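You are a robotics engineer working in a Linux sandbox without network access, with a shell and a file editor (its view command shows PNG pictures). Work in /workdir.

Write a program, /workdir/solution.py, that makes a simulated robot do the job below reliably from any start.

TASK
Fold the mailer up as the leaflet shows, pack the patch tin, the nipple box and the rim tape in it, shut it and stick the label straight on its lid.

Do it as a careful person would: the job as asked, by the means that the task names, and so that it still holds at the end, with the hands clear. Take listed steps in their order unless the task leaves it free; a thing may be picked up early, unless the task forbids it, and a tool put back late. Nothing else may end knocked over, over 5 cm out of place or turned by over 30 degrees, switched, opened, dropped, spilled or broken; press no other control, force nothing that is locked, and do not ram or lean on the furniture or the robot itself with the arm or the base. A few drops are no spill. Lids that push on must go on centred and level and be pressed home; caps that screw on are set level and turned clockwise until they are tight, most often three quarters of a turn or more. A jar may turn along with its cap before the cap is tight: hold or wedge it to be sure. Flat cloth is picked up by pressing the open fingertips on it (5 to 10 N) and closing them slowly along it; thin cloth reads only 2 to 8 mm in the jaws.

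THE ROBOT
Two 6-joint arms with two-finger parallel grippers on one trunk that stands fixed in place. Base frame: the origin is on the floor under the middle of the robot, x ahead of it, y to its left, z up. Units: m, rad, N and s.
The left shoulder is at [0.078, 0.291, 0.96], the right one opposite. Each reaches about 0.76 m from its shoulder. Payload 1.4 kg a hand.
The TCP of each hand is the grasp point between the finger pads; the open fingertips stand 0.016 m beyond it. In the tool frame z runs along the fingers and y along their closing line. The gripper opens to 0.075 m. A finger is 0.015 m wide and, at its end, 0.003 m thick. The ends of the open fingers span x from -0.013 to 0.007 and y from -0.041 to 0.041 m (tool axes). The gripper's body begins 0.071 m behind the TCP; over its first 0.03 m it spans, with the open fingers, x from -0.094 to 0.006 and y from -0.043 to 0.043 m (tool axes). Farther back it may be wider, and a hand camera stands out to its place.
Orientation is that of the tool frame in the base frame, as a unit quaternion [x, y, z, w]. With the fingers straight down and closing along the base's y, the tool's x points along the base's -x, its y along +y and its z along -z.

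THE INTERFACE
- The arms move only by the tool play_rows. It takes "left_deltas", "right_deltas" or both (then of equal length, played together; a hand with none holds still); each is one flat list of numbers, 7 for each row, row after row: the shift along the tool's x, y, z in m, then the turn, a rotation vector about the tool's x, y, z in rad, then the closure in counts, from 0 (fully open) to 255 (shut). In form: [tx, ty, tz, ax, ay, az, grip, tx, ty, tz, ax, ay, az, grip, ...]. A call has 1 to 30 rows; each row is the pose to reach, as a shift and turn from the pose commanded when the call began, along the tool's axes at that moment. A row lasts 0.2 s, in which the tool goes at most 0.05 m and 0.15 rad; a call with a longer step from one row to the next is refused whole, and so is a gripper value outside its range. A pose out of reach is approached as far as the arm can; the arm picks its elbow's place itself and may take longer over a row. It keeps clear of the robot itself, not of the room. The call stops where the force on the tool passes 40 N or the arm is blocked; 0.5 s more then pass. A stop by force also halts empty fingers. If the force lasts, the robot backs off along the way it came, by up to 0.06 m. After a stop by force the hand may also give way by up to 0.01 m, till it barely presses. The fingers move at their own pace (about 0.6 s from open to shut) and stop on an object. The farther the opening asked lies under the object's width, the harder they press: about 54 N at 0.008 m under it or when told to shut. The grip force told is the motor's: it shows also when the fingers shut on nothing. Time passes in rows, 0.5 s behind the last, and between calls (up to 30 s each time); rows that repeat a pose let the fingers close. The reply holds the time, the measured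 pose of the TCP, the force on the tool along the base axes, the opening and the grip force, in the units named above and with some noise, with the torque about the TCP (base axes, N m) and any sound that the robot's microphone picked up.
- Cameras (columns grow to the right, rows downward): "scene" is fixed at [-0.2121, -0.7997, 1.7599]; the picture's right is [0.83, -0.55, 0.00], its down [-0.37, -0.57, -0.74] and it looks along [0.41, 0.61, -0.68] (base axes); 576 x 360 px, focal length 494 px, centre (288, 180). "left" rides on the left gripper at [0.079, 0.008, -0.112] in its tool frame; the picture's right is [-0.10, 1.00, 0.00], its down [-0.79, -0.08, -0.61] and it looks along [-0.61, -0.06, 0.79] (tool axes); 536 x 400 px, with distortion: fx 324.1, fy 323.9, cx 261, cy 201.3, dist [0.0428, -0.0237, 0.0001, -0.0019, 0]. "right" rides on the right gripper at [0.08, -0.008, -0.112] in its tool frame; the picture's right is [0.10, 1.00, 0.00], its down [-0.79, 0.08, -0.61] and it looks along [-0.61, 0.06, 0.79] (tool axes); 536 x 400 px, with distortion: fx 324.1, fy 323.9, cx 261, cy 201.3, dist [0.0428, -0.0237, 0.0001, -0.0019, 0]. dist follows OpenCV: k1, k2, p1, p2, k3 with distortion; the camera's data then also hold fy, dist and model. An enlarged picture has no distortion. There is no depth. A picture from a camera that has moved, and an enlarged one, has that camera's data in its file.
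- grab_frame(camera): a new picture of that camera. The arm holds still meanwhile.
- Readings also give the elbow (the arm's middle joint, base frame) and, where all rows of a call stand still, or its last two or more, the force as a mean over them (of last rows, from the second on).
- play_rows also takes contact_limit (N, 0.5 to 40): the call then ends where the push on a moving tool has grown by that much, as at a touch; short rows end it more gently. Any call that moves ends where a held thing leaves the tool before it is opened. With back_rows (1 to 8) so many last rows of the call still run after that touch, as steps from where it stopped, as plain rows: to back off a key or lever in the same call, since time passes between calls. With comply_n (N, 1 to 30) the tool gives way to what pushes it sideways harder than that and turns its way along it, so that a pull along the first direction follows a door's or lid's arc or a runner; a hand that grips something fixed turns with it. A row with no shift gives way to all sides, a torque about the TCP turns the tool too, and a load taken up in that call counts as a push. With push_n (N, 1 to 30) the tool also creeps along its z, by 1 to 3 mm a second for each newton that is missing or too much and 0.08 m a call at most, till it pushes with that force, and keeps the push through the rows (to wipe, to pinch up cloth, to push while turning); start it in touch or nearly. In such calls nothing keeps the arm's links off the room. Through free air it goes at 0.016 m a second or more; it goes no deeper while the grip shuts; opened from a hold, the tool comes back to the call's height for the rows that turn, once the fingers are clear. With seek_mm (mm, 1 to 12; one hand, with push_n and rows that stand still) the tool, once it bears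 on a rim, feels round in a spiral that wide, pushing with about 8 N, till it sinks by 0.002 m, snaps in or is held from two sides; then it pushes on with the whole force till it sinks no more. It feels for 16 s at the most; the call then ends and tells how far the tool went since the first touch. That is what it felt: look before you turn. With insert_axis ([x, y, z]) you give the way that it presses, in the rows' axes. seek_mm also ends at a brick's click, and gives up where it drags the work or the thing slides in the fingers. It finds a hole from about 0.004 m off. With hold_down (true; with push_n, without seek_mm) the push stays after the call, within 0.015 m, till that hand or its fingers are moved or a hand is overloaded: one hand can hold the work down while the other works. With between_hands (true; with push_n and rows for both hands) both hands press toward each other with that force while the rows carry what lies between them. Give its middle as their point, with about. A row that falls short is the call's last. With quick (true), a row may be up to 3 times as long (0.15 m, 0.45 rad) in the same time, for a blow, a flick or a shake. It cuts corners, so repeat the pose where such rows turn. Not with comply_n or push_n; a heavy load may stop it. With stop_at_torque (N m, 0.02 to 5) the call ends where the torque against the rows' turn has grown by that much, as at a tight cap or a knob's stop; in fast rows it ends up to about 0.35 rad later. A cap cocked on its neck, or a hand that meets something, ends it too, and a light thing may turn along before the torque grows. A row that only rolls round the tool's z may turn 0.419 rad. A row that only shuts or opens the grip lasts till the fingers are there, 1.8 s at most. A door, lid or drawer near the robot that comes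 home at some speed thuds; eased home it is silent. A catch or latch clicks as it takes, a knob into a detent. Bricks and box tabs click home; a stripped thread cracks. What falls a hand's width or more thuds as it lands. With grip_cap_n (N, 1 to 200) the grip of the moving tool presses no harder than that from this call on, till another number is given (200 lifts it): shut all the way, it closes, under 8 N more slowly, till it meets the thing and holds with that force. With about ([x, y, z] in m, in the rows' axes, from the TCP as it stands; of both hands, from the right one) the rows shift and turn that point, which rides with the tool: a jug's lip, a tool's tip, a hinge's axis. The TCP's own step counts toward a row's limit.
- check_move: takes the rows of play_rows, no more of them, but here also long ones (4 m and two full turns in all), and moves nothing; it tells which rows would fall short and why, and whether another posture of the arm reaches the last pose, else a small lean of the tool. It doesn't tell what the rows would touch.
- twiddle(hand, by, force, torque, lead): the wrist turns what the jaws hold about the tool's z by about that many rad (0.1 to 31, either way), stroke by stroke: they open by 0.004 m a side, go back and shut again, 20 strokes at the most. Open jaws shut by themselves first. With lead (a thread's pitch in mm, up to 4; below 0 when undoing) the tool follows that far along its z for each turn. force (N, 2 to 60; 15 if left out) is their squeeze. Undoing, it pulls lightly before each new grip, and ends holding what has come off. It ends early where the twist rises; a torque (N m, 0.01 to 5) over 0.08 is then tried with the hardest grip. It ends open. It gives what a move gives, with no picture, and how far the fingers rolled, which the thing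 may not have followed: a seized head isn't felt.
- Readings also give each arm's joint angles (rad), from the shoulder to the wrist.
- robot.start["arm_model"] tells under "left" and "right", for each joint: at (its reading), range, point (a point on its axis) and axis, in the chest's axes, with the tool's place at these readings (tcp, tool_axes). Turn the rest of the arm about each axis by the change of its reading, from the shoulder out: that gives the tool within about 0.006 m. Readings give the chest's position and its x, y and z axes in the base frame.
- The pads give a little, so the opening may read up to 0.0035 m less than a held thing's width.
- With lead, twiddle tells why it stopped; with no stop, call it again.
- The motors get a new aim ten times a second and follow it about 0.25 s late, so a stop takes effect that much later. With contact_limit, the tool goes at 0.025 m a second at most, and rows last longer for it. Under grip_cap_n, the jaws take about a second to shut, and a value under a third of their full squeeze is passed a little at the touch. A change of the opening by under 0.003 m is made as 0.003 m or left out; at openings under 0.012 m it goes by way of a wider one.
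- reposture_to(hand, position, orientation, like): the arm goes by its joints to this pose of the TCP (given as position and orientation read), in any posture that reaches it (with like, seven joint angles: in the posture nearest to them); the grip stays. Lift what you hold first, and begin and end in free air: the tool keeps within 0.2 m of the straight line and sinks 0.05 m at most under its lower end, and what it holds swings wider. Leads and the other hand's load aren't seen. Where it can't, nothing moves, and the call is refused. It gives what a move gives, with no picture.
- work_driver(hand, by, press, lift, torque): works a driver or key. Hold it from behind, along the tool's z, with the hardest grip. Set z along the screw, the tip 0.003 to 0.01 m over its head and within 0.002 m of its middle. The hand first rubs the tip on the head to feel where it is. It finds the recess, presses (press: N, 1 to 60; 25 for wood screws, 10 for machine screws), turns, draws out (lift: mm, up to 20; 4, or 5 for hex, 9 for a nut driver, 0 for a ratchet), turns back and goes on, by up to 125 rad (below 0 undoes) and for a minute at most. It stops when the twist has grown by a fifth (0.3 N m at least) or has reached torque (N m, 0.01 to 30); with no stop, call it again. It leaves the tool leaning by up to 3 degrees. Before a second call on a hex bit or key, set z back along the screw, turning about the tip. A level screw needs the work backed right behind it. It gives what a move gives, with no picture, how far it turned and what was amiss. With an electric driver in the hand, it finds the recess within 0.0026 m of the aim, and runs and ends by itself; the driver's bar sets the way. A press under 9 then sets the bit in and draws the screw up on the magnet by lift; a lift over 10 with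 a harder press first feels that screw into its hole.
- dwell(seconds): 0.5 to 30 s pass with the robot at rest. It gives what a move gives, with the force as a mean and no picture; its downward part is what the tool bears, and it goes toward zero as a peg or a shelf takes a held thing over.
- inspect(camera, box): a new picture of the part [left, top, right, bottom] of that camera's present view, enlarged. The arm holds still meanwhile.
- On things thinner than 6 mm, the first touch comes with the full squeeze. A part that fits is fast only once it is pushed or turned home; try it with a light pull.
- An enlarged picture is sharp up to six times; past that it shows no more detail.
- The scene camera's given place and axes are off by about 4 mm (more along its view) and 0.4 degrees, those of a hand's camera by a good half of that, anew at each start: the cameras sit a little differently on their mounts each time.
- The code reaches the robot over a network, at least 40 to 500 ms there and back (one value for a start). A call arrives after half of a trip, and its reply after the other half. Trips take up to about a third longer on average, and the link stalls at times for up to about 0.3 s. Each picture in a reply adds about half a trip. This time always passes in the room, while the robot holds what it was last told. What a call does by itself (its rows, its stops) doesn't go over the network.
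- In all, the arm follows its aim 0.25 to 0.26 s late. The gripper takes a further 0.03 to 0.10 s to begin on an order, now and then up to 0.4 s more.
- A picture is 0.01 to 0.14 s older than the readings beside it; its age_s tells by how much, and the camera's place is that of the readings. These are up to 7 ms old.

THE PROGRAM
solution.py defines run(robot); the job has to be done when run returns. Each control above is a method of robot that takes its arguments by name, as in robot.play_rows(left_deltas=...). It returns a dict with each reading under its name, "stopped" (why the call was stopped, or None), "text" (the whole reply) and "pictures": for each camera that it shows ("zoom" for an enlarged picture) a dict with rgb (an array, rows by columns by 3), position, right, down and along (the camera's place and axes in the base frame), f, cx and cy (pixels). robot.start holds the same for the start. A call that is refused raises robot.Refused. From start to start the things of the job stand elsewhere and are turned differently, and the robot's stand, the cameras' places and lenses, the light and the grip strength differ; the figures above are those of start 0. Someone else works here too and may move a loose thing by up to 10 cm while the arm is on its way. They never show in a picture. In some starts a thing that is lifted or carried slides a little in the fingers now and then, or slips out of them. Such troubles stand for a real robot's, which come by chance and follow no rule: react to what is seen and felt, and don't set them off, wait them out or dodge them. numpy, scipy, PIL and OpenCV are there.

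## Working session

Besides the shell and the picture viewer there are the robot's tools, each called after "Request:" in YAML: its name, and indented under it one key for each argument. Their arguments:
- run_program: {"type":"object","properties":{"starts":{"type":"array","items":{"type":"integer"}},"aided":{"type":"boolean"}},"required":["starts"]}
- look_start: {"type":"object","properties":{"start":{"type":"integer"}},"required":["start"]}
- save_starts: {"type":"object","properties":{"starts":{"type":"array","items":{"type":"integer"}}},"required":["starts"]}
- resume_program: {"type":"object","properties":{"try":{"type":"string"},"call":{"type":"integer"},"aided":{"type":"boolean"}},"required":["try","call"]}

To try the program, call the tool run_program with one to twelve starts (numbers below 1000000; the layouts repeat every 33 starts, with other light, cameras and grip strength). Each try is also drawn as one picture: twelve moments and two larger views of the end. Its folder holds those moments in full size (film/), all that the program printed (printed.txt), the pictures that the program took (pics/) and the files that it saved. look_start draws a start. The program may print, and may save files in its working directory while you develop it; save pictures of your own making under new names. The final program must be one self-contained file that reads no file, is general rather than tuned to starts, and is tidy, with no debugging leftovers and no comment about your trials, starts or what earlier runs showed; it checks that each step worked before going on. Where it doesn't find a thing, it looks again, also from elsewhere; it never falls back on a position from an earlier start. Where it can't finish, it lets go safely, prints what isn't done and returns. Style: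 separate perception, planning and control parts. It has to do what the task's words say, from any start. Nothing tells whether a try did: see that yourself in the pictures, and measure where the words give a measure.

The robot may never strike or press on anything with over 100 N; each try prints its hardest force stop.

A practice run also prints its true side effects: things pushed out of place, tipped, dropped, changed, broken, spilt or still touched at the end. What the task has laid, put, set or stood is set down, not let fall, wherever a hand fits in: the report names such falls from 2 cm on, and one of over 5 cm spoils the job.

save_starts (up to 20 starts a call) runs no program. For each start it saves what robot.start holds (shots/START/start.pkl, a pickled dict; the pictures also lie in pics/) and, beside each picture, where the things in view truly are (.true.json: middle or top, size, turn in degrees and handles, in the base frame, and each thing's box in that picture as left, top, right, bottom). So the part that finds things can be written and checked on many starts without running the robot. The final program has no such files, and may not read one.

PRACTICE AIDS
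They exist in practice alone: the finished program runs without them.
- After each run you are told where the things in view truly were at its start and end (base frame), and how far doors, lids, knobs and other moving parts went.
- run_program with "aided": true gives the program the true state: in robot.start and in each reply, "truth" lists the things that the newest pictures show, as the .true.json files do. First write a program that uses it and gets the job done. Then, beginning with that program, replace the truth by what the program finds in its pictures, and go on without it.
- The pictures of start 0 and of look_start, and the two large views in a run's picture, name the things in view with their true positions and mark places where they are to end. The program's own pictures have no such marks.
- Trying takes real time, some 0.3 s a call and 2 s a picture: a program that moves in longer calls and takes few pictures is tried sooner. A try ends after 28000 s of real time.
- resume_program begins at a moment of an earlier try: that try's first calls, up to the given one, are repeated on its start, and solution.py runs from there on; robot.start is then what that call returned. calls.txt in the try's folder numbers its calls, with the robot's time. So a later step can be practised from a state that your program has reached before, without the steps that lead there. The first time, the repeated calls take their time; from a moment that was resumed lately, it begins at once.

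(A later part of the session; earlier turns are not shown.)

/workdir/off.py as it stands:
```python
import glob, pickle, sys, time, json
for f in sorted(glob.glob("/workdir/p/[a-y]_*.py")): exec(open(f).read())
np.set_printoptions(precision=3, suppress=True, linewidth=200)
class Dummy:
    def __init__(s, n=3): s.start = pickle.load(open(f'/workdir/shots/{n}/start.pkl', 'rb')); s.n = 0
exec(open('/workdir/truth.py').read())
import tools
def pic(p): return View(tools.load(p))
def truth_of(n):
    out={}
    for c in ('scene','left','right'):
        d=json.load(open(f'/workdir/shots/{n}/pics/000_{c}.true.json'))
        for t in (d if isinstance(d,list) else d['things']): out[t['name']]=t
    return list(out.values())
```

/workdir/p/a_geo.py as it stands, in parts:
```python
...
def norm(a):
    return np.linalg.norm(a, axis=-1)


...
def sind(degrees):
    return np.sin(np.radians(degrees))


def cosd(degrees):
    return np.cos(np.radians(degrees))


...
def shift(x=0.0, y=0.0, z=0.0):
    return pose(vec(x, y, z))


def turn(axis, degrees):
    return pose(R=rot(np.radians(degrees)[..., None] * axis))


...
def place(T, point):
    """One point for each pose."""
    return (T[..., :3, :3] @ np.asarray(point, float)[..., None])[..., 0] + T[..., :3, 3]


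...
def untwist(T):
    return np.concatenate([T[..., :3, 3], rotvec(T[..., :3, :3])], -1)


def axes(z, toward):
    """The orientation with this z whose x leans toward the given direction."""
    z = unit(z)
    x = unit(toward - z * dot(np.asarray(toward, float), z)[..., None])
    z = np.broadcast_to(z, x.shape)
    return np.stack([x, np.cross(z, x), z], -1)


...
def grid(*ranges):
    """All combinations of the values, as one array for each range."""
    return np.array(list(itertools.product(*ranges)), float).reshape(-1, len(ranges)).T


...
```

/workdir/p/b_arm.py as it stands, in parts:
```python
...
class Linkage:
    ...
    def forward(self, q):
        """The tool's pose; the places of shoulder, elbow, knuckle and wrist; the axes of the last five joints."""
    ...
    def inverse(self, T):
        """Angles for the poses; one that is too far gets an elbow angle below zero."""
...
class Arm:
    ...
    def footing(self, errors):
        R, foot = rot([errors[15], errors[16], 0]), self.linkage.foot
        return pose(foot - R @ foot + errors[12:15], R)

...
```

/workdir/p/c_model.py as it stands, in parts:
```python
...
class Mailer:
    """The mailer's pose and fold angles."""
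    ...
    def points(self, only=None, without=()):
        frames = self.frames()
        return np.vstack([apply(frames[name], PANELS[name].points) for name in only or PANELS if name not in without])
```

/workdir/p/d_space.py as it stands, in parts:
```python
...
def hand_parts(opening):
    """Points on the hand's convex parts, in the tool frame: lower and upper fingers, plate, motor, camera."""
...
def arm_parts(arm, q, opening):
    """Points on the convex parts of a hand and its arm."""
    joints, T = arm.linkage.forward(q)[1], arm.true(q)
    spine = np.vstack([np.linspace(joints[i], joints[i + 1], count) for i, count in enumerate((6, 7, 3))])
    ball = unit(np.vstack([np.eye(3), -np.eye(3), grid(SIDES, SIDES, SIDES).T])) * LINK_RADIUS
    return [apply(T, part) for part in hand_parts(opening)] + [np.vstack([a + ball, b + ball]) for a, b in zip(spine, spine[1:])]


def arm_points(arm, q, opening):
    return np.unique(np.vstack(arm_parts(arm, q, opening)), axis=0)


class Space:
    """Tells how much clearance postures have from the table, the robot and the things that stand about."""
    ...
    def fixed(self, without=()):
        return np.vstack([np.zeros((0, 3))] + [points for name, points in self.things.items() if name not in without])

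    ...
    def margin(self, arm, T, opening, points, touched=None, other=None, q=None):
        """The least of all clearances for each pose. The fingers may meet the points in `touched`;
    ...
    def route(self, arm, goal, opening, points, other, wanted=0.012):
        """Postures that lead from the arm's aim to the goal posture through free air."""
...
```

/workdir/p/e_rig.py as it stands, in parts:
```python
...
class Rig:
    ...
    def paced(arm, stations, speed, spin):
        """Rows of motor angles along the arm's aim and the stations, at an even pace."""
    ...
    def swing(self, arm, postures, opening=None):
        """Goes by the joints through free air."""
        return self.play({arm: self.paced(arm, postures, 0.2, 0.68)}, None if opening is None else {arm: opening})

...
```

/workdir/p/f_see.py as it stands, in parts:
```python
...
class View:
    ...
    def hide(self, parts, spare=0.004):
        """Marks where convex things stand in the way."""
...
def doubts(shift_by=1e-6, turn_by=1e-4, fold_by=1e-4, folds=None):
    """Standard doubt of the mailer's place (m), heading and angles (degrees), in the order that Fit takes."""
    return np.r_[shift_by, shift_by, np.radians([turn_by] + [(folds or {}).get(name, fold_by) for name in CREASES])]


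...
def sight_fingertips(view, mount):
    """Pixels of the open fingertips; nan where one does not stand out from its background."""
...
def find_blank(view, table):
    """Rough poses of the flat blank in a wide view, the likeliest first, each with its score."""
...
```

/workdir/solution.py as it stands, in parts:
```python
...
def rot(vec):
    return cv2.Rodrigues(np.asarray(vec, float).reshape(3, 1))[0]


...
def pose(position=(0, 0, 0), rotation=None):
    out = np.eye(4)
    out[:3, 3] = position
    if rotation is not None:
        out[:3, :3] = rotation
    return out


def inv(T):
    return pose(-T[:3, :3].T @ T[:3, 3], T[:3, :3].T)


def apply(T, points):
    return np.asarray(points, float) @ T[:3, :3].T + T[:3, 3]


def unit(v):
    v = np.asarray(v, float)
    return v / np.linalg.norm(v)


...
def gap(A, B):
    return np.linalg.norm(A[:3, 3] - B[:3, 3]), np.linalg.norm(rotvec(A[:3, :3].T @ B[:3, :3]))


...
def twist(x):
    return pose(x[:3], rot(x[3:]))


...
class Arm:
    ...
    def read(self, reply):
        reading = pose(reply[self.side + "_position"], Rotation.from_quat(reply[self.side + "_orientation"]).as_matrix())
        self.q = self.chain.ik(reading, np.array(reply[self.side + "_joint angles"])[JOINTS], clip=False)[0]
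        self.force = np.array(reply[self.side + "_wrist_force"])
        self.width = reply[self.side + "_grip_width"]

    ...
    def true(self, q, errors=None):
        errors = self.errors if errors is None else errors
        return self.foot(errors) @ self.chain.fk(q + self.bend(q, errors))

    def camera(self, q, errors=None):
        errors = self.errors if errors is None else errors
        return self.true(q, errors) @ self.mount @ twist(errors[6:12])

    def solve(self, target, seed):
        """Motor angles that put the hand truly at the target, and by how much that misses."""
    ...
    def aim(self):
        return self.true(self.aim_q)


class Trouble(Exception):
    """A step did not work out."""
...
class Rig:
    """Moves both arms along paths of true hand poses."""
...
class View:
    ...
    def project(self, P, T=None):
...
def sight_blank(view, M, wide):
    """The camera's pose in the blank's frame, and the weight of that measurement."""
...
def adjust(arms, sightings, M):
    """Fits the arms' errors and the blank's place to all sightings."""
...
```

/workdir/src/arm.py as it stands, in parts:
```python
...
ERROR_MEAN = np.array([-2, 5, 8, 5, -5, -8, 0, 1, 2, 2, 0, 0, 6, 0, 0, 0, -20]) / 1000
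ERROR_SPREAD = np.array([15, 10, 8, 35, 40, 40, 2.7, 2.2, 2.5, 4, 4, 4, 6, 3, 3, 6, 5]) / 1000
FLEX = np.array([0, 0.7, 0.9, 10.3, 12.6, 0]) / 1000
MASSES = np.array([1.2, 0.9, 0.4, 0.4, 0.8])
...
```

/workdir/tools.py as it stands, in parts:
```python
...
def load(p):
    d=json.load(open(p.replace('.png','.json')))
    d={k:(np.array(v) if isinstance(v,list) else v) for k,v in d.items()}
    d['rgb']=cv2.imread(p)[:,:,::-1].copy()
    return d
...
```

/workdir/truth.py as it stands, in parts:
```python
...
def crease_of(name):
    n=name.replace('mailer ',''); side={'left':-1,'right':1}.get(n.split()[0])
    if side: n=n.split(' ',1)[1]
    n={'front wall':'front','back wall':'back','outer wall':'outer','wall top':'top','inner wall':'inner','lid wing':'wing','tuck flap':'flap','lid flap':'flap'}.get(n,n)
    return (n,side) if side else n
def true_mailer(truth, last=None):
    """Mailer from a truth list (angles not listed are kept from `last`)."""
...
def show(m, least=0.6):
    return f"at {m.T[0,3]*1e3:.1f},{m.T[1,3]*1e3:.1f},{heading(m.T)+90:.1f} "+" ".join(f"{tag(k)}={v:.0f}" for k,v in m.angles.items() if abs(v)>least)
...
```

```bash
cd /workdir && cat > p/g_eyes.py <<'E'

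class Eyes:
    """Takes pictures and gives each its camera's true pose and a mask of the arms."""

    def __init__(self, rig):
        self.rig = rig
        self.wide = View(rig.robot.start["pictures"]["scene"])
        self.scene_error = np.eye(4)
        self.scene_doubt = np.r_[0.004, 0.004, 0.008, [0.007] * 3]
        for arm in rig.arms:
            view = View(rig.robot.start["pictures"].get(arm.side) or self.grab(arm.side))
            arm.mount = inv(arm.linkage.forward(arm.q)[0]) @ view.T

    def grab(self, camera):
        return self.rig.robot.grab_frame(camera=camera)["pictures"][camera]

    def zoom(self, camera, pixels, size):
        """An enlarged picture of the part around these pixels."""
        low, high = pixels.min(0), pixels.max(0)
        half = size * np.clip(((high - low) / size).max() / 2, 0.085, 0.5)
        middle = np.clip((low + high) / 2, half, size - half)
        box = [int(round(value)) for value in (*(middle - half), *(middle + half))]
        return self.rig.robot.inspect(camera=camera, box=box)["pictures"]["zoom"]

    def scene(self, points=None, spare=0.02):
        """The scene camera's picture, enlarged round the points if there are any."""
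        if points is None:
            view = View(self.grab("scene"))
        else:
            around = (points[:, None] + spare * np.vstack([np.eye(3), -np.eye(3)])).reshape(-1, 3)
            view = View(self.zoom("scene", self.wide.project(around, self.scene_error @ self.wide.T), self.wide.size))
        view.T, view.doubt = self.scene_error @ view.T, self.scene_doubt
        for arm in self.rig.arms:
            view.hide(arm_parts(arm, arm.q, arm.width), 0.008)
        return view

    def hand(self, arm):
        view, other = View(self.grab(arm.side)), self.rig.other(arm)
        view.q = arm.linkage.inverse(view.T @ inv(arm.mount))
        view.T = arm.camera(view.q)
        view.hide([apply(arm.true(view.q), part) for part in hand_parts(arm.width)[:5]])
        view.hide(arm_parts(other, other.q, other.width), 0.008)
        return view

E
cat > p/h_plan.py <<'E'

# ---------------------------------------------------------------- planning

def leaning(lean, toward, roll):
    """Tool orientations whose wrist leans from the vertical toward a heading, with the camera's side toward another."""
    up = vec(sind(lean) * cosd(toward), sind(lean) * sind(toward), cosd(lean))
    tilt = rot(unit(np.cross(EZ, up)) * np.radians(lean)[..., None])
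    return tilt @ axes(-EZ, vec(cosd(roll), sind(roll), 0))


def rest_pose(arm):
    return pose([0.25, 0.40 * arm.sign, 0.99], axes(-EZ, -EX))


def viewpoints(arm, target, distances):
    """Hand poses from which its camera looks down at the target."""
    lean, toward, roll, distance = grid((10, 25, 40, 55), np.arange(0, 360, 30), np.arange(0, 360, 30), distances)
    R = leaning(lean, toward, roll)
    sight = R @ unit([-0.5, 0, 0.87])
    return pose(target - sight * distance[:, None] - R @ arm.mount[:3, 3], R)[sight[:, 2] < -0.72]


def survey_poses(space, arm, blank, other, count):
    """Poses as unlike as may be from which a hand sees the flat blank, in the order of a short tour."""
    T = viewpoints(arm, place(blank, [0, 0.03, 0]), (0.27, 0.33))
    hand = apply(T, np.vstack(hand_parts(OPEN)))
    T = T[(hand[..., 2].min(1) > space.table + 0.11) & (hand[..., 0].max(1) < 0.64)]
    T = T[space.margin(arm, T, OPEN, space.fixed(), other=other) > 0.025]
    q = arm.solve(T)
    apart = norm((q[:, None] - q[None]) * [1, 1, 1, 1.2, 1.5, 0.6])
    chosen = [int(norm(q - arm.aim_q).argmin())]
    while len(chosen) < count:
        chosen.append(int(apart[chosen].min(0).argmax()))
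    tours = [[chosen[0], *order] for order in itertools.permutations(chosen[1:])]
    return T[min(tours, key=lambda tour: np.abs(np.diff(q[tour + chosen[:1]], axis=0)).max(1).sum())]

E
cat > p/j_job.py <<'E'

# ---------------------------------------------------------------- the job

TABLE = 0.73


class Bench:
    """What is known of the bench, and the moves and looks that all steps share."""

    def __init__(self, robot):
        self.rig = Rig(robot)
        self.eyes = Eyes(self.rig)
        self.space = Space(TABLE)
        self.mailer = None

    def others(self, arm):
        other = self.rig.other(arm)
        return arm_points(other, other.aim_q, other.opening)

    def obstacles(self):
        return np.vstack([self.space.fixed()] + ([self.mailer.points()] if self.mailer else []))

    def go(self, arm, T, opening=None):
        """Takes a hand through free air to a pose."""
        widest = max(arm.opening, opening or 0)
        way = self.space.route(arm, arm.solve(T), widest, self.obstacles(), self.others(arm))
        stopped = self.rig.swing(arm, way, opening)
        if stopped:
            raise Trouble(f"the {arm.side} hand was stopped on its way: {stopped}")

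    def rest(self, arm):
        if gap(arm.aim, rest_pose(arm))[0] > 0.03:
            self.go(arm, rest_pose(arm))

    def survey(self):
        """Finds the blank and, from how the cameras see it, the errors of both arms and of the scene camera."""
        rig, eyes = self.rig, self.eyes
        for arm in sorted(rig.arms, key=lambda arm: -arm.sign * arm.aim[1, 3]):
            self.rest(arm)
        blank = Mailer(find_blank(eyes.scene(), self.space.table)[0][1])
        wide = eyes.scene(blank.points(), 0.04)
        blank = Fit(blank, [wide], doubts(0.03, 4), (25, 16, 10, 6, 4, 3, 2, 2)).mailer
        sightings, tips, fingertips = {arm: [] for arm in rig.arms}, {arm: [] for arm in rig.arms}, {}
        for arm in rig.arms:
            for T in survey_poses(self.space, arm, blank.T, self.others(arm), 7):
                self.go(arm, T, OPEN)
                view = eyes.hand(arm)
                seen = sight_blank(view, blank, len(sightings[arm]) < 3)
                tips[arm].append(sight_fingertips(view, arm.mount))
                fingertips[arm] = np.ma.median(np.ma.masked_invalid(tips[arm]), 0).filled(np.nan)
                if seen:
                    sightings[arm].append((view, *seen))
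                    blank.T, self.misfit = adjust(rig.arms, sightings, fingertips, blank.T)
            self.rest(arm)
        self.debug = sightings, tips
        fit = Fit(blank, [wide], doubts(), (20, 14, 9, 6, 4, 3, 2, 2))
        eyes.scene_error = wide.T @ twist(fit.cameras[0]) @ inv(wide.T) @ eyes.scene_error
        eyes.scene_doubt = np.r_[[0.0003] * 3, [0.0003] * 3]
        self.mailer = blank

E
cat > dev.py <<'E'

import pickle, time
np.set_printoptions(precision=1, suppress=True, linewidth=200)
exec(open('/workdir/truth.py').read())
class Spy:
    def __init__(self, robot):
        self._r = robot; self.start = robot.start; self.Refused = robot.Refused; self.n = 0; self.truth = {}; self.last = []; self.t = 0
        self._note(robot.start)
    def _note(self, r):
        if r.get("pictures") and r.get("truth") is not None:
            self.last = r["truth"]
            for t in self.last: self.truth[t["name"]] = t
        self.t = r.get("time", self.t)
    def __getattr__(self, name):
        def call(**kw):
            r = getattr(self._r, name)(**kw); self.n += 1; self._note(r)
            if r.get("stopped") and name != "check_move": print(f"  [{self.n}] stopped:", r["stopped"])
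            if name in ("play_rows", "reposture_to", "dwell"):
                for l in r["text"].split("\n"):
                    if not l.startswith(("left_", "right_", "time:", "chest ", "left joints allow", "right joints allow", "stopped", "stops so far")): print(f"  [{self.n}] TEXT", l[:300])
            return r
        return call
def freeze(o, seen=None):
    seen = {} if seen is None else seen
    if id(o) in seen: return ("@", id(o))
    if isinstance(o, Spy) or type(o).__name__ == "Dummy": return ("robot",)
    if type(o).__name__ in globals() and hasattr(o, "__dict__") and not isinstance(o, type):
        seen[id(o)] = o
        return ("obj", id(o), type(o).__name__, freeze(o.__dict__, seen))
    if isinstance(o, dict): return ("dict", [(freeze(k, seen), freeze(v, seen)) for k, v in o.items()])
    if isinstance(o, (list, tuple)): return (type(o).__name__, [freeze(v, seen) for v in o])
    return ("val", o)
def thaw(f, robot, seen=None):
    seen = {} if seen is None else seen
    k = f[0]
    if k == "@": return seen[f[1]]
    if k == "robot": return robot
    if k == "val": return f[1]
    if k == "obj":
        cls = globals()["Job" if f[2] in ("Bench", "Folder") and "Job" in globals() else f[2]]
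        o = seen[f[1]] = cls.__new__(cls); o.__dict__.update(thaw(f[3], robot, seen)); return o
    if k == "dict": return {thaw(a, robot, seen): thaw(b, robot, seen) for a, b in f[1]}
    return (list if k == "list" else tuple)(thaw(v, robot, seen) for v in f[1])
def save(b, name):
    pickle.dump((b.rig.robot.n, freeze(b)), open(name + ".pkl", "wb")); print("SAVED", name, "after call", b.rig.robot.n, "t=%.0f" % b.rig.robot.t)
def restore(robot, path):
    n, f = pickle.load(open(path if path[0] == "/" else "/workdir/runs/" + path, "rb")); robot.n = n
    return thaw(f, robot)
NSHOT = [0]
def shot(b, label, at=None, w=0.2, arm=None):
    """Picture for me; returns the true mailer."""
    NSHOT[0] += 1
    at = place(b.mailer.T, np.array([0, 0, 0.04]) if at is None else np.array(at) * MM)
    v = b.eyes.hand(arm) if arm else b.eyes.scene(at[None], w * 0.62)
    cv2.imwrite(f"s{NSHOT[0]:02d}_{label}.png", v.rgb[:, :, ::-1])
    t = true_mailer(b.rig.robot.last, getattr(b, "true", None) or b.mailer); b.true = t
    listed = {crease_of(x["name"]) for x in b.rig.robot.last if "now" in x}
    pickle.dump(freeze((v, t, b.mailer, listed)), open(f"s{NSHOT[0]:02d}_{label}.view", "wb"))
    print(f"[{b.rig.robot.n}] {label}: true", show(t))
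    return t
def state(b, arm, label="", point=TIP):
    Mi = inv(b.mailer.T); tip = lambda T: place(Mi @ T, point) * 1e3
    print(f"  [{b.rig.robot.n}] {label} {arm.side[0]} tip", tip(arm.at), "aim-at", tip(arm.aim) - tip(arm.at), "F", Mi[:3, :3] @ arm.force, "w %.1f sq %.0f" % (arm.width * 1e3, arm.squeeze))
E
cat > b.sh <<'E'
#!/bin/bash
cd /workdir; cat p/[a-y]_*.py dev.py "$@" > solution.py; python3 -m py_compile solution.py
E
sed -i "s#exec(open('/workdir/truth.py').read())#exec(open('/workdir/dev.py').read()); np.set_printoptions(precision=3)#" off.py
mkdir -p x; cat > x/cal.py <<'E'

def run(robot):
    robot = Spy(robot); b = Bench(robot); b.survey()
    sightings, tips = b.debug; b.debug = None
    pickle.dump(freeze((b, sightings, tips)), open("survey.dat", "wb"))
    print("est ", show(b.mailer), "misfit %.2f" % b.misfit, [len(s) for s in sightings.values()]); shot(b, "flat", w=0.42)
    for a in b.rig.arms: print(a.errors * 1e3, np.nanstd(tips[a], 0).ravel(), np.isnan(tips[a]).sum() // 2)
    save(b, "cal")
E
./b.sh x/cal.py; python3 - <<'E'
exec(open('/workdir/off.py').read())
for n in (3,23,31):
    b=Bench(Dummy(n)); m=true_mailer(truth_of(n))
    for arm in sorted(b.rig.arms, key=lambda arm: -arm.sign * arm.aim[1, 3]):
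        w=b.space.route(arm,arm.solve(rest_pose(arm)),OPEN,b.obstacles(),b.others(arm)); arm.aim_q=w[-1]; print(len(w),end=' ')
    for arm in b.rig.arms:
        t=time.time(); q0=arm.aim_q; T=survey_poses(b.space,arm,m.T,b.others(arm),7); rows=0
        for x in T:
            w=b.space.route(arm,arm.solve(x),OPEN,b.obstacles(),b.others(arm)); rows+=len(b.rig.paced(arm,w,0.2,0.68)); arm.aim_q=w[-1]; print(len(w),end=' ')
        print(rows,time.time()-t); arm.aim_q=q0
        if n==3: print(np.c_[arm.solve(T),T[:,:3,3]])
E
```

```text
1 1 1 1 1 1 1 1 1 79 0.042130470275878906
[[-0.519  0.507  1.285  1.251  0.161  0.521  0.389  0.11   0.891]
 [-0.491  0.075  2.151  0.279  0.357 -1.656  0.341  0.041  0.896]
 [-0.086  0.6    1.587  0.822  0.961 -1.721  0.445  0.106  0.9  ]
 [-0.765  0.591  1.126  1.238 -0.026 -1.811  0.376 -0.05   0.904]
 [-0.422  0.795  0.834  1.55   0.446 -0.935  0.409  0.033  0.921]
 [-1.225  0.861  1.097  1.404 -0.925  1.275  0.353 -0.029  0.9  ]
 [-0.986  0.18   2.027  0.486 -0.554  1.228  0.353  0.088  0.888]]
1 1 1 1 1 1 1 76 0.040961503982543945
[[ 0.625  0.458  1.367  1.144 -0.082 -0.415  0.375 -0.083  0.888]
 [ 1.01   0.278  1.842  0.585  0.564 -1.726  0.379 -0.037  0.909]
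 [ 1.242  0.958  0.914  1.512  0.92  -1.248  0.353  0.052  0.9  ]
 [ 0.613  0.958  0.689  1.464 -0.188  1.662  0.428  0.044  0.861]
 [ 0.147  0.591  1.607  0.727 -0.953  1.825  0.445 -0.082  0.9  ]
 [ 0.562  0.112  2.111  0.261 -0.316  1.718  0.341 -0.018  0.896]
 [ 0.511  0.454  1.413  1.037 -0.39   1.08   0.368 -0.017  0.91 ]]
1 1 1 1 1 1 1 1 1 70 0.038129568099975586
1 1 1 1 1 1 1 85 0.041133880615234375
1 1 1 1 1 1 1 1 1 68 0.042185306549072266
1 1 1 1 1 1 1 77 0.03901505470275879
```

Request:
run_program:
  starts: [3,15,2,28]
  aided: true

```text
start 3: the program ran to its end; ended at 68 s after 35 calls; force stops 0; side effects: none; picture: runs/026_start3/film.png
truly, at the start (base frame, m): mailer middle [0.408, 0.012, 0.731], turned -91.0 degrees; patch tin middle [0.557, -0.332, 0.742], turned 161.0 degrees; mailer inside top [0.412, 0.012, 0.733], turned -91.0 degrees; nipple box middle [0.583, -0.265, 0.742], turned 152.0 degrees; rim tape middle [0.616, -0.198, 0.742], turned 157.0 degrees; label middle [0.422, 0.416, 0.805], turned -115.0 degrees; mailer left front ear middle [0.318, 0.123, 0.731], turned to -0.0 degrees (shut 90.0, open 0.0); mailer left outer wall middle [0.409, 0.137, 0.731], turned to -0.0 degrees (shut 90.0, open 0.0); mailer front wall middle [0.315, 0.013, 0.731], turned to 0.0 degrees (shut 90.0, open 0.0); mailer left wall top middle [0.41, 0.177, 0.731], turned to 0.0 degrees (shut 90.0, open 0.0); mailer left inner wall middle [0.41, 0.216, 0.731], turned to 0.0 degrees (shut 90.0, open 0.0); mailer left back ear middle [0.501, 0.121, 0.731], turned to 0.0 degrees (shut 90.0, open 0.0); mailer right front ear middle [0.315, -0.097, 0.731], turned to -0.0 degrees (shut 90.0, open 0.0); mailer back wall middle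 [0.501, 0.011, 0.731], turned to -0.0 degrees (shut 90.0, open 0.0); mailer right outer wall middle [0.406, -0.113, 0.731], turned to -0.0 degrees (shut 90.0, open 0.0); mailer left lid wing middle [0.593, 0.114, 0.731], turned to 0.0 degrees (shut 90.0, open 0.0)
truly, at the end (base frame, m): mailer middle [0.408, 0.012, 0.731], turned -91.0 degrees; patch tin middle [0.557, -0.332, 0.742], turned 161.0 degrees; mailer inside top [0.412, 0.012, 0.733], turned -91.0 degrees; nipple box middle [0.583, -0.265, 0.742], turned 152.0 degrees; rim tape middle [0.616, -0.198, 0.742], turned 157.0 degrees; label middle [0.422, 0.416, 0.805], turned -115.0 degrees; label feeder middle [0.455, 0.401, 0.767], turned -115.0 degrees; blue nipple driver middle [0.462, 0.54, 0.796], turned -90.0 degrees; plug rack middle [0.335, 0.58, 0.741], turned -90.0 degrees; mailer left inner wall middle [0.41, 0.216, 0.731], turned to 0.0 degrees (shut 90.0, open 0.0); driver holder middle [0.46, 0.54, 0.753], turned -90.0 degrees; mailer right inner wall middle [0.405, -0.192, 0.731], turned to 0.0 degrees (shut 90.0, open 0.0); mailer left wall top middle [0.41, 0.177, 0.731], turned to 0.0 degrees (shut 90.0, open 0.0); mailer left front ear middle [0.318, 0.123, 0.731], turned to -0.0 degrees (shut 90.0, open 0.0); mailer right wall top middle [0.406, -0.153, 0.731], turned to 0.0 degrees (shut 90.0, open 0.0); mailer left outer wall middle [0.409, 0.137, 0.731], turned to -0.0 degrees (shut 90.0, open 0.0)
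truly, parts that move: mailer left front ear turns from 90 (shut) to 0 (open) degrees: -0 at the start, -0 to -0 on the way, -0 at the end; mailer left outer wall turns from 90 (shut) to 0 (open) degrees: -0 at the start, -0 to -0 on the way, -0 at the end; mailer front wall turns from 90 (shut) to 0 (open) degrees: 0 at the start, 0 to 0 on the way, 0 at the end; mailer left wall top turns from 90 (shut) to 0 (open) degrees: 0 at the start, 0 to 0 on the way, 0 at the end; mailer left inner wall turns from 90 (shut) to 0 (open) degrees: 0 at the start, 0 to 0 on the way, 0 at the end; mailer left back ear turns from 90 (shut) to 0 (open) degrees: 0 at the start, 0 to 0 on the way, 0 at the end; mailer right front ear turns from 90 (shut) to 0 (open) degrees: -0 at the start, -0 to -0 on the way, -0 at the end; mailer back wall turns from 90 (shut) to 0 (open) degrees: -0 at the start, -0 to -0 on the way, -0 at the end
est  at 404.6,15.4,-0.6  misfit 1.29 [7, 7]
[35] flat: true at 407.9,12.0,-0.7 
[-21.3   3.3   8.5   9.  -57.9  32.3   3.5  -0.4   4.7   4.9   1.2  -3.3   1.9  -1.    1.4   4.2 -19. ] [0.1 0.1 3.9 4.2] 2
[  3.9  -0.7  -0.9  49.4 -16.1 -32.3  -1.8  -0.3   4.9   0.3  -0.9  -0.9  10.1   1.   -3.7  -7.6 -17.8] [0.  0.1 0.1 0.1] 1
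SAVED cal after call 35 t=68

start 15: the program crashed; ended at 59 s after 34 calls; force stops 0; side effects: none; picture: runs/026_start15/film.png
truly, at the start (base frame, m): mailer middle [0.409, -0.049, 0.731], turned -115.0 degrees; patch tin middle [0.408, -0.476, 0.742], turned -153.0 degrees; mailer inside top [0.413, -0.051, 0.733], turned -115.0 degrees; nipple box middle [0.379, -0.41, 0.742], turned -162.0 degrees; rim tape middle [0.354, -0.34, 0.742], turned -157.0 degrees; label middle [0.332, 0.328, 0.805], turned -93.0 degrees; blue nipple driver middle [0.412, 0.49, 0.796], turned -90.0 degrees; label feeder middle [0.369, 0.326, 0.767], turned -93.0 degrees; driver holder middle [0.41, 0.49, 0.753], turned -90.0 degrees; mailer right inner wall middle [0.323, -0.234, 0.731], turned to 0.0 degrees (shut 90.0, open 0.0); spares tray middle [0.38, -0.407, 0.736], turned -157.0 degrees; mailer right wall top middle [0.339, -0.199, 0.731], turned to 0.0 degrees (shut 90.0, open 0.0); plug rack middle [0.285, 0.53, 0.741], turned -90.0 degrees; mailer right outer wall middle [0.356, -0.163, 0.731], turned to -0.0 degrees (shut 90.0, open 0.0); mailer right back ear middle [0.446, -0.188, 0.731], turned to 0.0 degrees (shut 90.0, open 0.0); mailer right front ear middle [0.28, -0.11, 0.731], turned to -0.0 degrees (shut 90.0, open 0.0)
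truly, at the end (base frame, m): mailer middle [0.409, -0.049, 0.731], turned -115.0 degrees; patch tin middle [0.408, -0.476, 0.742], turned -153.0 degrees; mailer inside top [0.413, -0.051, 0.733], turned -115.0 degrees; nipple box middle [0.379, -0.41, 0.742], turned -162.0 degrees; rim tape middle [0.354, -0.34, 0.742], turned -157.0 degrees; label middle [0.332, 0.328, 0.805], turned -93.0 degrees; blue nipple driver middle [0.412, 0.49, 0.796], turned -90.0 degrees; label feeder middle [0.369, 0.326, 0.767], turned -93.0 degrees; plug rack middle [0.285, 0.53, 0.741], turned -90.0 degrees; spares tray middle [0.38, -0.407, 0.736], turned -157.0 degrees; driver holder middle [0.41, 0.49, 0.753], turned -90.0 degrees; mailer right inner wall middle [0.323, -0.234, 0.731], turned to 0.0 degrees (shut 90.0, open 0.0); mailer right wall top middle [0.339, -0.199, 0.731], turned to 0.0 degrees (shut 90.0, open 0.0); mailer right outer wall middle [0.356, -0.163, 0.731], turned to -0.0 degrees (shut 90.0, open 0.0); front wheel middle [0.405, 0.745, 0.93], turned -90.0 degrees; mailer right back ear middle [0.446, -0.188, 0.731], turned to 0.0 degrees (shut 90.0, open 0.0)
truly, parts that move: mailer right inner wall turns from 90 (shut) to 0 (open) degrees: 0 at the start, 0 to 0 on the way, 0 at the end; mailer right wall top turns from 90 (shut) to 0 (open) degrees: 0 at the start, 0 to 0 on the way, 0 at the end; mailer right outer wall turns from 90 (shut) to 0 (open) degrees: -0 at the start, -0 to -0 on the way, -0 at the end; mailer right back ear turns from 90 (shut) to 0 (open) degrees: 0 at the start, 0 to 0 on the way, 0 at the end; mailer right front ear turns from 90 (shut) to 0 (open) degrees: -0 at the start, -0 to -0 on the way, -0 at the end; mailer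 left back ear turns from 90 (shut) to 0 (open) degrees: 0 at the start, 0 to 0 on the way, 0 at the end; mailer left inner wall turns from 90 (shut) to 0 (open) degrees: 0 at the start, 0 to 0 on the way, 0 at the end; mailer left wall top turns from 90 (shut) to 0 (open) degrees: 0 at the start, 0 to 0 on the way, 0 at the end
Traceback (most recent call last):
  File "solution.py", line 1061, in run
    print("est ", show(b.mailer), "misfit %.2f" % b.misfit, [len(s) for s in sightings.values()]); shot(b, "flat", w=0.42)
                                                  ^^^^^^^^
AttributeError: 'Bench' object has no attribute 'misfit'

start 2: the program ran to its end; ended at 64 s after 35 calls; force stops 0; side effects: none; picture: runs/026_start2/film.png
truly, at the start (base frame, m): mailer middle [0.41, -0.025, 0.731], turned -89.0 degrees; patch tin middle [0.672, -0.395, 0.742], turned -129.0 degrees; mailer inside top [0.414, -0.025, 0.733], turned -89.0 degrees; nipple box middle [0.619, -0.347, 0.742], turned -138.0 degrees; rim tape middle [0.567, -0.293, 0.742], turned -133.0 degrees; label middle [0.496, 0.321, 0.805], turned -100.0 degrees; rim plug middle [0.367, 0.526, 0.752], turned -90.0 degrees; rim plug middle [0.403, 0.526, 0.752], turned -90.0 degrees; blue nipple driver middle [0.512, 0.54, 0.796], turned -90.0 degrees; rim plug middle [0.367, 0.562, 0.752], turned -90.0 degrees; rim plug middle [0.403, 0.562, 0.752], turned -90.0 degrees; rim plug middle [0.367, 0.598, 0.752], turned -90.0 degrees; rim plug middle [0.403, 0.598, 0.752], turned -90.0 degrees; plug rack middle [0.385, 0.58, 0.741], turned -90.0 degrees; rim plug middle [0.367, 0.634, 0.752], turned -90.0 degrees; rim plug middle [0.403, 0.634, 0.752], turned -90.0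 degrees
truly, at the end (base frame, m): mailer middle [0.41, -0.025, 0.731], turned -89.0 degrees; patch tin middle [0.672, -0.395, 0.742], turned -129.0 degrees; mailer inside top [0.414, -0.025, 0.733], turned -89.0 degrees; nipple box middle [0.619, -0.347, 0.742], turned -138.0 degrees; rim tape middle [0.567, -0.293, 0.742], turned -133.0 degrees; label middle [0.496, 0.321, 0.805], turned -100.0 degrees; plug rack middle [0.385, 0.58, 0.741], turned -90.0 degrees; blue nipple driver middle [0.512, 0.54, 0.796], turned -90.0 degrees; mailer right inner wall middle [0.414, -0.229, 0.731], turned to 0.0 degrees (shut 90.0, open 0.0); mailer right wall top middle [0.413, -0.189, 0.731], turned to 0.0 degrees (shut 90.0, open 0.0); mailer left inner wall middle [0.406, 0.179, 0.731], turned to 0.0 degrees (shut 90.0, open 0.0); label feeder middle [0.532, 0.315, 0.767], turned -100.0 degrees; mailer right front ear middle [0.321, -0.137, 0.731], turned to -0.0 degrees (shut 90.0, open 0.0); driver holder middle [0.51, 0.54, 0.753], turned -90.0 degrees; mailer right outer wall middle [0.413, -0.15, 0.731], turned to -0.0 degrees (shut 90.0, open 0.0); mailer left wall top middle [0.406, 0.14, 0.731], turned to 0.0 degrees (shut 90.0, open 0.0)
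truly, parts that move: mailer right inner wall turns from 90 (shut) to 0 (open) degrees: 0 at the start, 0 to 0 on the way, 0 at the end; mailer left outer wall turns from 90 (shut) to 0 (open) degrees: -0 at the start, -0 to -0 on the way, -0 at the end; mailer left front ear turns from 90 (shut) to 0 (open) degrees: 0 at the start, 0 to 0 on the way, 0 at the end; mailer left wall top turns from 90 (shut) to 0 (open) degrees: 0 at the start, 0 to 0 on the way, 0 at the end; mailer front wall turns from 90 (shut) to 0 (open) degrees: -0 at the start, -0 to -0 on the way, -0 at the end; mailer left back ear turns from 90 (shut) to 0 (open) degrees: 0 at the start, 0 to 0 on the way, 0 at the end; mailer left inner wall turns from 90 (shut) to 0 (open) degrees: 0 at the start, 0 to 0 on the way, 0 at the end; mailer back wall turns from 90 (shut) to 0 (open) degrees: -0 at the start, -0 to -0 on the way, -0 at the end
est  at 413.2,-24.6,0.9  misfit 1.04 [7, 7]
[35] flat: true at 409.9,-24.8,1.2 
[-14.5   0.1  -2.6 -19.5 -14.6  11.2  -1.4   1.3   4.9   0.9   0.4  -2.5   1.5   1.4  -1.3   7.8 -19.4] [0.1 0.2 0.7 0.7] 4
[ -2.1 -14.2   3.3  24.2 -26.4 -28.5   1.6   1.1   1.1   1.6   3.3   2.2  10.5  -1.4  -3.8 -11.3 -13.8] [0.1 0.1 0.1 0.1] 2
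SAVED cal after call 35 t=64

start 28: the program ran to its end; ended at 61 s after 35 calls; force stops 0; side effects: none; picture: runs/026_start28/film.png
truly, at the start (base frame, m): mailer middle [0.341, 0.143, 0.731], turned -97.0 degrees; patch tin middle [0.415, -0.249, 0.742], turned -100.0 degrees; mailer inside top [0.344, 0.143, 0.733], turned -97.0 degrees; nipple box middle [0.344, -0.234, 0.742], turned -109.0 degrees; rim tape middle [0.273, -0.212, 0.742], turned -104.0 degrees; label middle [0.389, 0.501, 0.805], turned -103.0 degrees; mailer right inner wall middle [0.317, -0.059, 0.731], turned to 0.0 degrees (shut 90.0, open 0.0); mailer right wall top middle [0.321, -0.02, 0.731], turned to 0.0 degrees (shut 90.0, open 0.0); mailer right outer wall middle [0.326, 0.019, 0.731], turned to -0.0 degrees (shut 90.0, open 0.0); mailer right back ear middle [0.419, 0.023, 0.731], turned to 0.0 degrees (shut 90.0, open 0.0); mailer right front ear middle [0.237, 0.044, 0.731], turned to -0.0 degrees (shut 90.0, open 0.0); spares tray middle [0.343, -0.232, 0.736], turned -104.0 degrees; mailer front wall middle [0.248, 0.154, 0.731], turned to 0.0 degrees (shut 90.0, open 0.0); mailer right lid wing middle [0.511, 0.019, 0.731], turned to 0.0 degrees (shut 90.0, open 0.0); mailer left front ear middle [0.262, 0.263, 0.731], turned to -0.0 degrees (shut 90.0, open 0.0); mailer left outer wall middle [0.355, 0.267, 0.731], turned to -0.0 degrees (shut 90.0, open 0.0)
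truly, at the end (base frame, m): mailer middle [0.341, 0.143, 0.731], turned -97.0 degrees; patch tin middle [0.415, -0.249, 0.742], turned -100.0 degrees; mailer inside top [0.344, 0.143, 0.733], turned -97.0 degrees; nipple box middle [0.344, -0.234, 0.742], turned -109.0 degrees; rim tape middle [0.273, -0.212, 0.742], turned -104.0 degrees; label middle [0.389, 0.501, 0.805], turned -103.0 degrees; mailer left inner wall middle [0.364, 0.346, 0.731], turned to 0.0 degrees (shut 90.0, open 0.0); mailer left front ear middle [0.262, 0.263, 0.731], turned to -0.0 degrees (shut 90.0, open 0.0); mailer left wall top middle [0.36, 0.307, 0.731], turned to 0.0 degrees (shut 90.0, open 0.0); label feeder middle [0.425, 0.492, 0.767], turned -103.0 degrees; mailer left outer wall middle [0.355, 0.267, 0.731], turned to -0.0 degrees (shut 90.0, open 0.0); spares tray middle [0.343, -0.232, 0.736], turned -104.0 degrees; blue nipple driver middle [0.412, 0.64, 0.796], turned -90.0 degrees; mailer front wall middle [0.248, 0.154, 0.731], turned to 0.0 degrees (shut 90.0, open 0.0); mailer left back ear middle [0.444, 0.242, 0.731], turned to 0.0 degrees (shut 90.0, open 0.0); plug rack middle [0.285, 0.68, 0.741], turned -90.0 degrees
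truly, parts that move: mailer right inner wall turns from 90 (shut) to 0 (open) degrees: 0 at the start, 0 to 0 on the way, 0 at the end; mailer right wall top turns from 90 (shut) to 0 (open) degrees: 0 at the start, 0 to 0 on the way, 0 at the end; mailer right outer wall turns from 90 (shut) to 0 (open) degrees: -0 at the start, -0 to -0 on the way, -0 at the end; mailer right back ear turns from 90 (shut) to 0 (open) degrees: 0 at the start, 0 to 0 on the way, 0 at the end; mailer right front ear turns from 90 (shut) to 0 (open) degrees: -0 at the start, -0 to -0 on the way, -0 at the end; mailer front wall turns from 90 (shut) to 0 (open) degrees: 0 at the start, 0 to 0 on the way, 0 at the end; mailer right lid wing turns from 90 (shut) to 0 (open) degrees: 0 at the start, 0 to 0 on the way, 0 at the end; mailer left front ear turns from 90 (shut) to 0 (open) degrees: -0 at the start, -0 to -0 on the way, -0 at the end
est  at 347.7,141.7,-6.9  misfit 1.07 [7, 7]
[35] flat: true at 340.5,143.2,-6.6 
[  5.8  -9.   15.4 -23.2  41.4   0.1   1.9   0.5   5.    0.8  -0.1  -4.    6.7   1.3   0.1  10.3 -16.7] [0.1 0.2 7.7 5.9] 2
[ -3.5   8.3 -11.4  -1.6 -25.1 -47.   -1.   -1.9  -1.6  -2.   -0.4   1.6   5.3  -1.3   0.7  -8.6 -18.1] [0.1 0.1 0.1 0.1] 0
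SAVED cal after call 35 t=60
```

```bash
cd /workdir && ls runs/026_start15/pics | grep png | head -20; python3 - <<'E'
exec(open('/workdir/off.py').read())
fs=sorted(glob.glob('runs/026_start15/pics/*.png'))[3:]
ims=fs[:4]+fs[-2:]
print([tools.load(f)['rgb'].reshape(-1,3)[::97].max(0) for f in ims])
tools.grid(ims,'v/a.png',size=(536,380))
E
```

```text
000_left.png
000_right.png
000_scene.png
003_scene.png
004_zoom.png
006_left.png
009_left.png
012_left.png
014_left.png
016_left.png
019_left.png
021_left.png
025_right.png
028_right.png
031_right.png
033_right.png
035_right.png
038_right.png
040_right.png
[array([255, 255, 255], dtype=uint8), array([255, 254, 231], dtype=uint8), array([221, 210, 196], dtype=uint8), array([216, 205, 190], dtype=uint8), array([237, 214, 192], dtype=uint8), array([247, 224, 198], dtype=uint8)]
```

View /workdir/v/a.png

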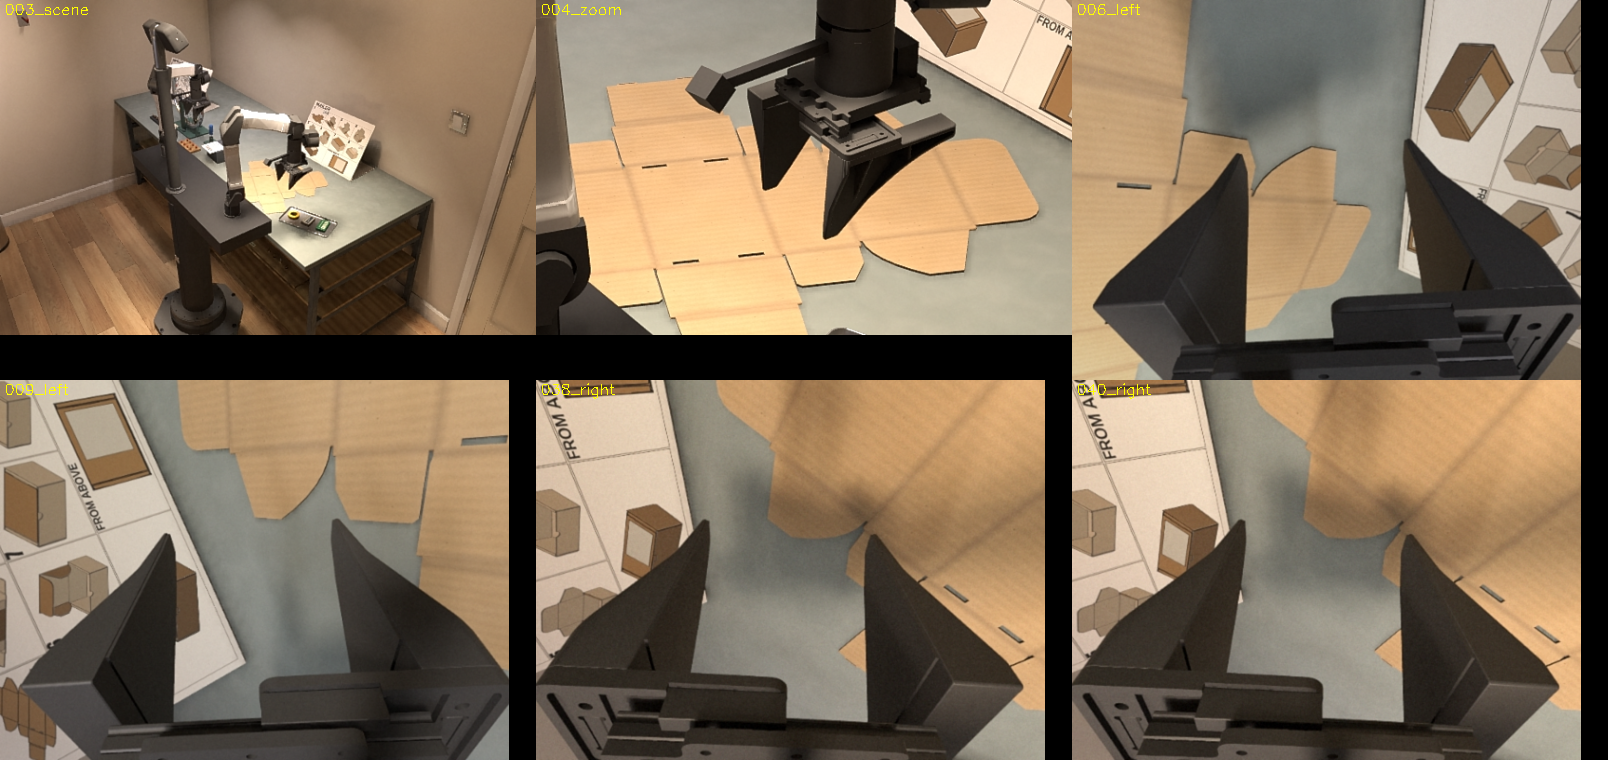

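```bash
cd /workdir && cat > an5.py <<'E'
exec(open('/workdir/off.py').read())
from scipy.sparse import lil_matrix
data=[thaw(pickle.load(open(f,'rb')),Dummy()) for f in sorted(glob.glob('runs/0[2-9]*_start*/survey.dat'))]
truth=[true_mailer(truth_of(int(f.split('start')[1].split('/')[0]))).T for f in sorted(glob.glob('runs/0[2-9]*_start*/survey.dat'))]
def torques(arm,q):
    T,joints,ways=arm.linkage.forward(q)
    hand = place(T, arm.linkage.wrist + [0.02, 0, 0.05])[..., None, :]
    centres = np.concatenate([(joints[..., :2, :] + joints[..., 1:3, :]) / 2, joints[..., 2:, :], hand], -2)
    moments = np.cumsum((centres * MASSES[:, None])[..., ::-1, :], -2)[..., ::-1, :]
    levers = moments - np.cumsum(MASSES[::-1])[::-1, None] * joints[..., [0, 1, 2, 3, 3], :]
    return -9.81*np.cross(ways,levers)[...,2]
def run(use,verbose=True):
    G={'flex':(FLEX*1,[.003,.003,.01,.01,.01]),'lash':(np.zeros(5),[.01]*5),'mean':(ERROR_MEAN*1,[.02]*17),'tips':(np.zeros(3),[.002]*3),'gain':(np.zeros(6),[.02]*6),'dir':(np.zeros(6),[.02]*6)}
    A={'ecc':(12,0.01),'again':(6,0.01),'len':(3,0.002),'skew':(4,0.01),'aflex':(5,0.004)}
    gi={};k=0
    for n,(m,s) in G.items():
        if n in use: gi[n]=slice(k,k+len(m)); k+=len(m)
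    ng=k; ai={};k=17
    for n,(c,s) in A.items():
        if n in use: ai[n]=slice(k,k+c); k+=c
    na=k; per=2*na+3
    def res(x,detail=False):
        g={n:(G[n][0]+x[gi[n]] if n in gi else G[n][0]) for n in G}; out=[x[gi[n]]/np.array(G[n][1]) for n in gi]; raw=[]; tipr=[]
        for d,(b,sg,tips) in enumerate(data):
            y=x[ng+d*per:ng+(d+1)*per]; B=shift(*y[-3:-1])@truth[d]@turn(EZ,np.degrees(y[-1])); out.append(y[-3:]/[.0005,.0005,.002])
            for i,arm in enumerate(b.rig.arms):
                z=y[i*na:(i+1)*na]; mir=np.ones(17); 
                if i: mir[[0,4,5,7,13,15]]=-1
                e=g['mean']*mir+z[:17]; out.append(z[:17]/ERROR_SPREAD); a={n:(z[ai[n]] if n in ai else np.zeros(A[n][0])) for n in A}
                out+=[a[n]/A[n][1] for n in ai]
                views,seen,W=zip(*sg[arm]); q=np.array([v.q for v in views]); tq=torques(arm,q)
                dq=np.sign(np.diff(np.vstack([arm.aim_q,q]),axis=0))
                qq=q+e[:6]+np.c_[0*tq[:,0],tq*(g['flex']+a['aflex'])+g['lash']*np.tanh(tq/0.1)]+(q-[0,.5,1.4,1,0,0])*(g['gain']+a['again'])+np.sin(q)*a['ecc'][:6]+np.cos(q)*a['ecc'][6:]+dq*g['dir']
                L0=arm.linkage.links; arm.linkage.links=L0+a['len']; T=arm.linkage.forward(qq)[0]; arm.linkage.links=L0
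                C=arm.footing(e)@T@arm.mount@twist(e[6:12]); r=untwist(inv(B@np.array(seen))@C)
                out.append((np.array(W)@r[...,None]).ravel())
                tipT=arm.footing(e)@T; err=place(B@np.array(seen)@inv(arm.mount@twist(e[6:12])),TIP)-place(tipT,TIP); raw.append(np.c_[r,err])
                ft=np.ma.median(np.ma.masked_invalid(tips[arm]),0).filled(np.nan)
                t=np.nan_to_num(views[0].project(TIP_CORNERS+g['tips']*np.array([[1,1,1],[1,-1,1]]),arm.mount@twist(e[6:12]))-ft).ravel(); out.append(t/0.6); tipr.append(t)
        return (np.vstack(raw),g,np.array(tipr)) if detail else np.concatenate(out)
    f=least_squares(res,np.zeros(ng+per*len(data)),x_scale=0.01,loss='soft_l1',f_scale=2.5,max_nfev=8)
    raw,g,tipr=res(f.x,True)
    print(use,'cost %.0f'%f.cost,'rms',np.sqrt((raw**2).mean(0))*1e3)
    if verbose:
        for n in gi: print('   ',n,g[n]*1e3)
    return f.x,raw,tipr
np.set_printoptions(precision=1)
if __name__=='__main__':
    x,raw,tipr=run(['mean','flex','tips']); print(tipr)
    for extra in ('lash','gain','dir','ecc','len','aflex'): run(['mean','flex','tips',extra],extra in('lash','gain','dir'))
E
time python3 an5.py
```

```text
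Traceback (most recent call last):
  File "/workdir/an5.py", line 49, in <module>
    x,raw,tipr=run(['mean','flex','tips']); print(tipr)
               ~~~^^^^^^^^^^^^^^^^^^^^^^^^
  File "/workdir/an5.py", line 41, in run
    f=least_squares(res,np.zeros(ng+per*len(data)),x_scale=0.01,loss='soft_l1',f_scale=2.5,max_nfev=8)
  File "/workdir/an5.py", line 31, in res
    views,seen,W=zip(*sg[arm]); q=np.array([v.q for v in views]); tq=torques(arm,q)
    ^^^^^^^^^^^^
ValueError: not enough values to unpack (expected 3, got 0)

real	0m0.596s
user	0m0.645s
sys	0m0.095s
```

```bash
cd /workdir && mv runs/026_start15/survey.dat runs/026_start15/survey.bad; time python3 an5.py
```

```text
['mean', 'flex', 'tips'] cost 694 rms [1.5 2.  2.  8.  5.  2.7 1.  1.3 2.1]
    flex [ 0.3 -0.3 10.8 16.  -0.6]
    mean [ -5.    4.1   6.2   6.5   7.8  16.9  -0.4   0.4   3.9   1.4   5.6  -3.1   3.9   1.5  -0.2   8.3 -20.5]
    tips [-1.2  0.5  2.9]
[[-0.1 -0.2 -0.4 -0.6]
 [ 0.8  0.4  0.7  0.5]
 [ 0.2  0.6  0.2 -1. ]
 [ 0.6  0.3  0.9 -0.4]
 [-0.2 -0.1 -1.8  1.5]
 [-0.3  0.8  0.3  0.1]]
['mean', 'flex', 'tips', 'lash'] cost 999 rms [ 2.   3.1  2.6 13.4  4.7  3.4  1.2  1.9  2.8]
    flex [ 0.6 -0.1 10.1 14.3 -0.2]
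    lash [-0.8 -1.6  1.6  2.  -1.5]
    mean [ -5.5   4.2   6.4   6.1   9.2  16.1  -0.4   0.3   3.5   1.7   5.8  -2.7   4.5   1.5  -0.6   6.8 -22.3]
    tips [-0.3  0.3  1.7]
['mean', 'flex', 'tips', 'gain'] cost 1245 rms [ 2.7  3.3  2.8 13.   4.8  3.4  1.9  3.   2.8]
    flex [-0.   0.8 11.9 14.  -0.4]
    mean [ -4.2   4.5   7.9   4.7   9.   15.6  -0.4   0.4   3.7   1.5   5.6  -2.7   5.    2.1  -0.8   6.2 -23. ]
    tips [-0.2  0.2  1.7]
    gain [ 2.8  0.5 -2.7 -0.7 -4.1 -0.1]
['mean', 'flex', 'tips', 'dir'] cost 1064 rms [ 1.9  3.4  2.7 14.5  4.9  3.7  1.3  1.9  2.9]
    flex [ 0.5  0.2 11.3 14.3 -0.4]
    mean [ -5.9   4.3   6.7   5.    9.3  15.9  -0.5   0.4   3.3   0.4   5.8  -2.6   5.    1.5  -0.9   5.7 -22.4]
    tips [-0.6  0.3  1.4]
    dir [ 0.1 -1.  -1.4 -0.4 -1.6 -0.4]
['mean', 'flex', 'tips', 'ecc'] cost 967 rms [ 2.6  2.8  2.2 10.   4.6  2.3  1.7  2.9  2.3]
['mean', 'flex', 'tips', 'len'] cost 1248 rms [ 2.5  3.8  2.9 16.4  5.7  4.4  1.5  2.4  3.1]
['mean', 'flex', 'tips', 'aflex'] cost 1457 rms [ 2.4  4.7  3.2 19.5  5.9  5.7  1.7  2.5  3.5]
real	0m40.179s
user	0m45.187s
sys	0m0.100s
```

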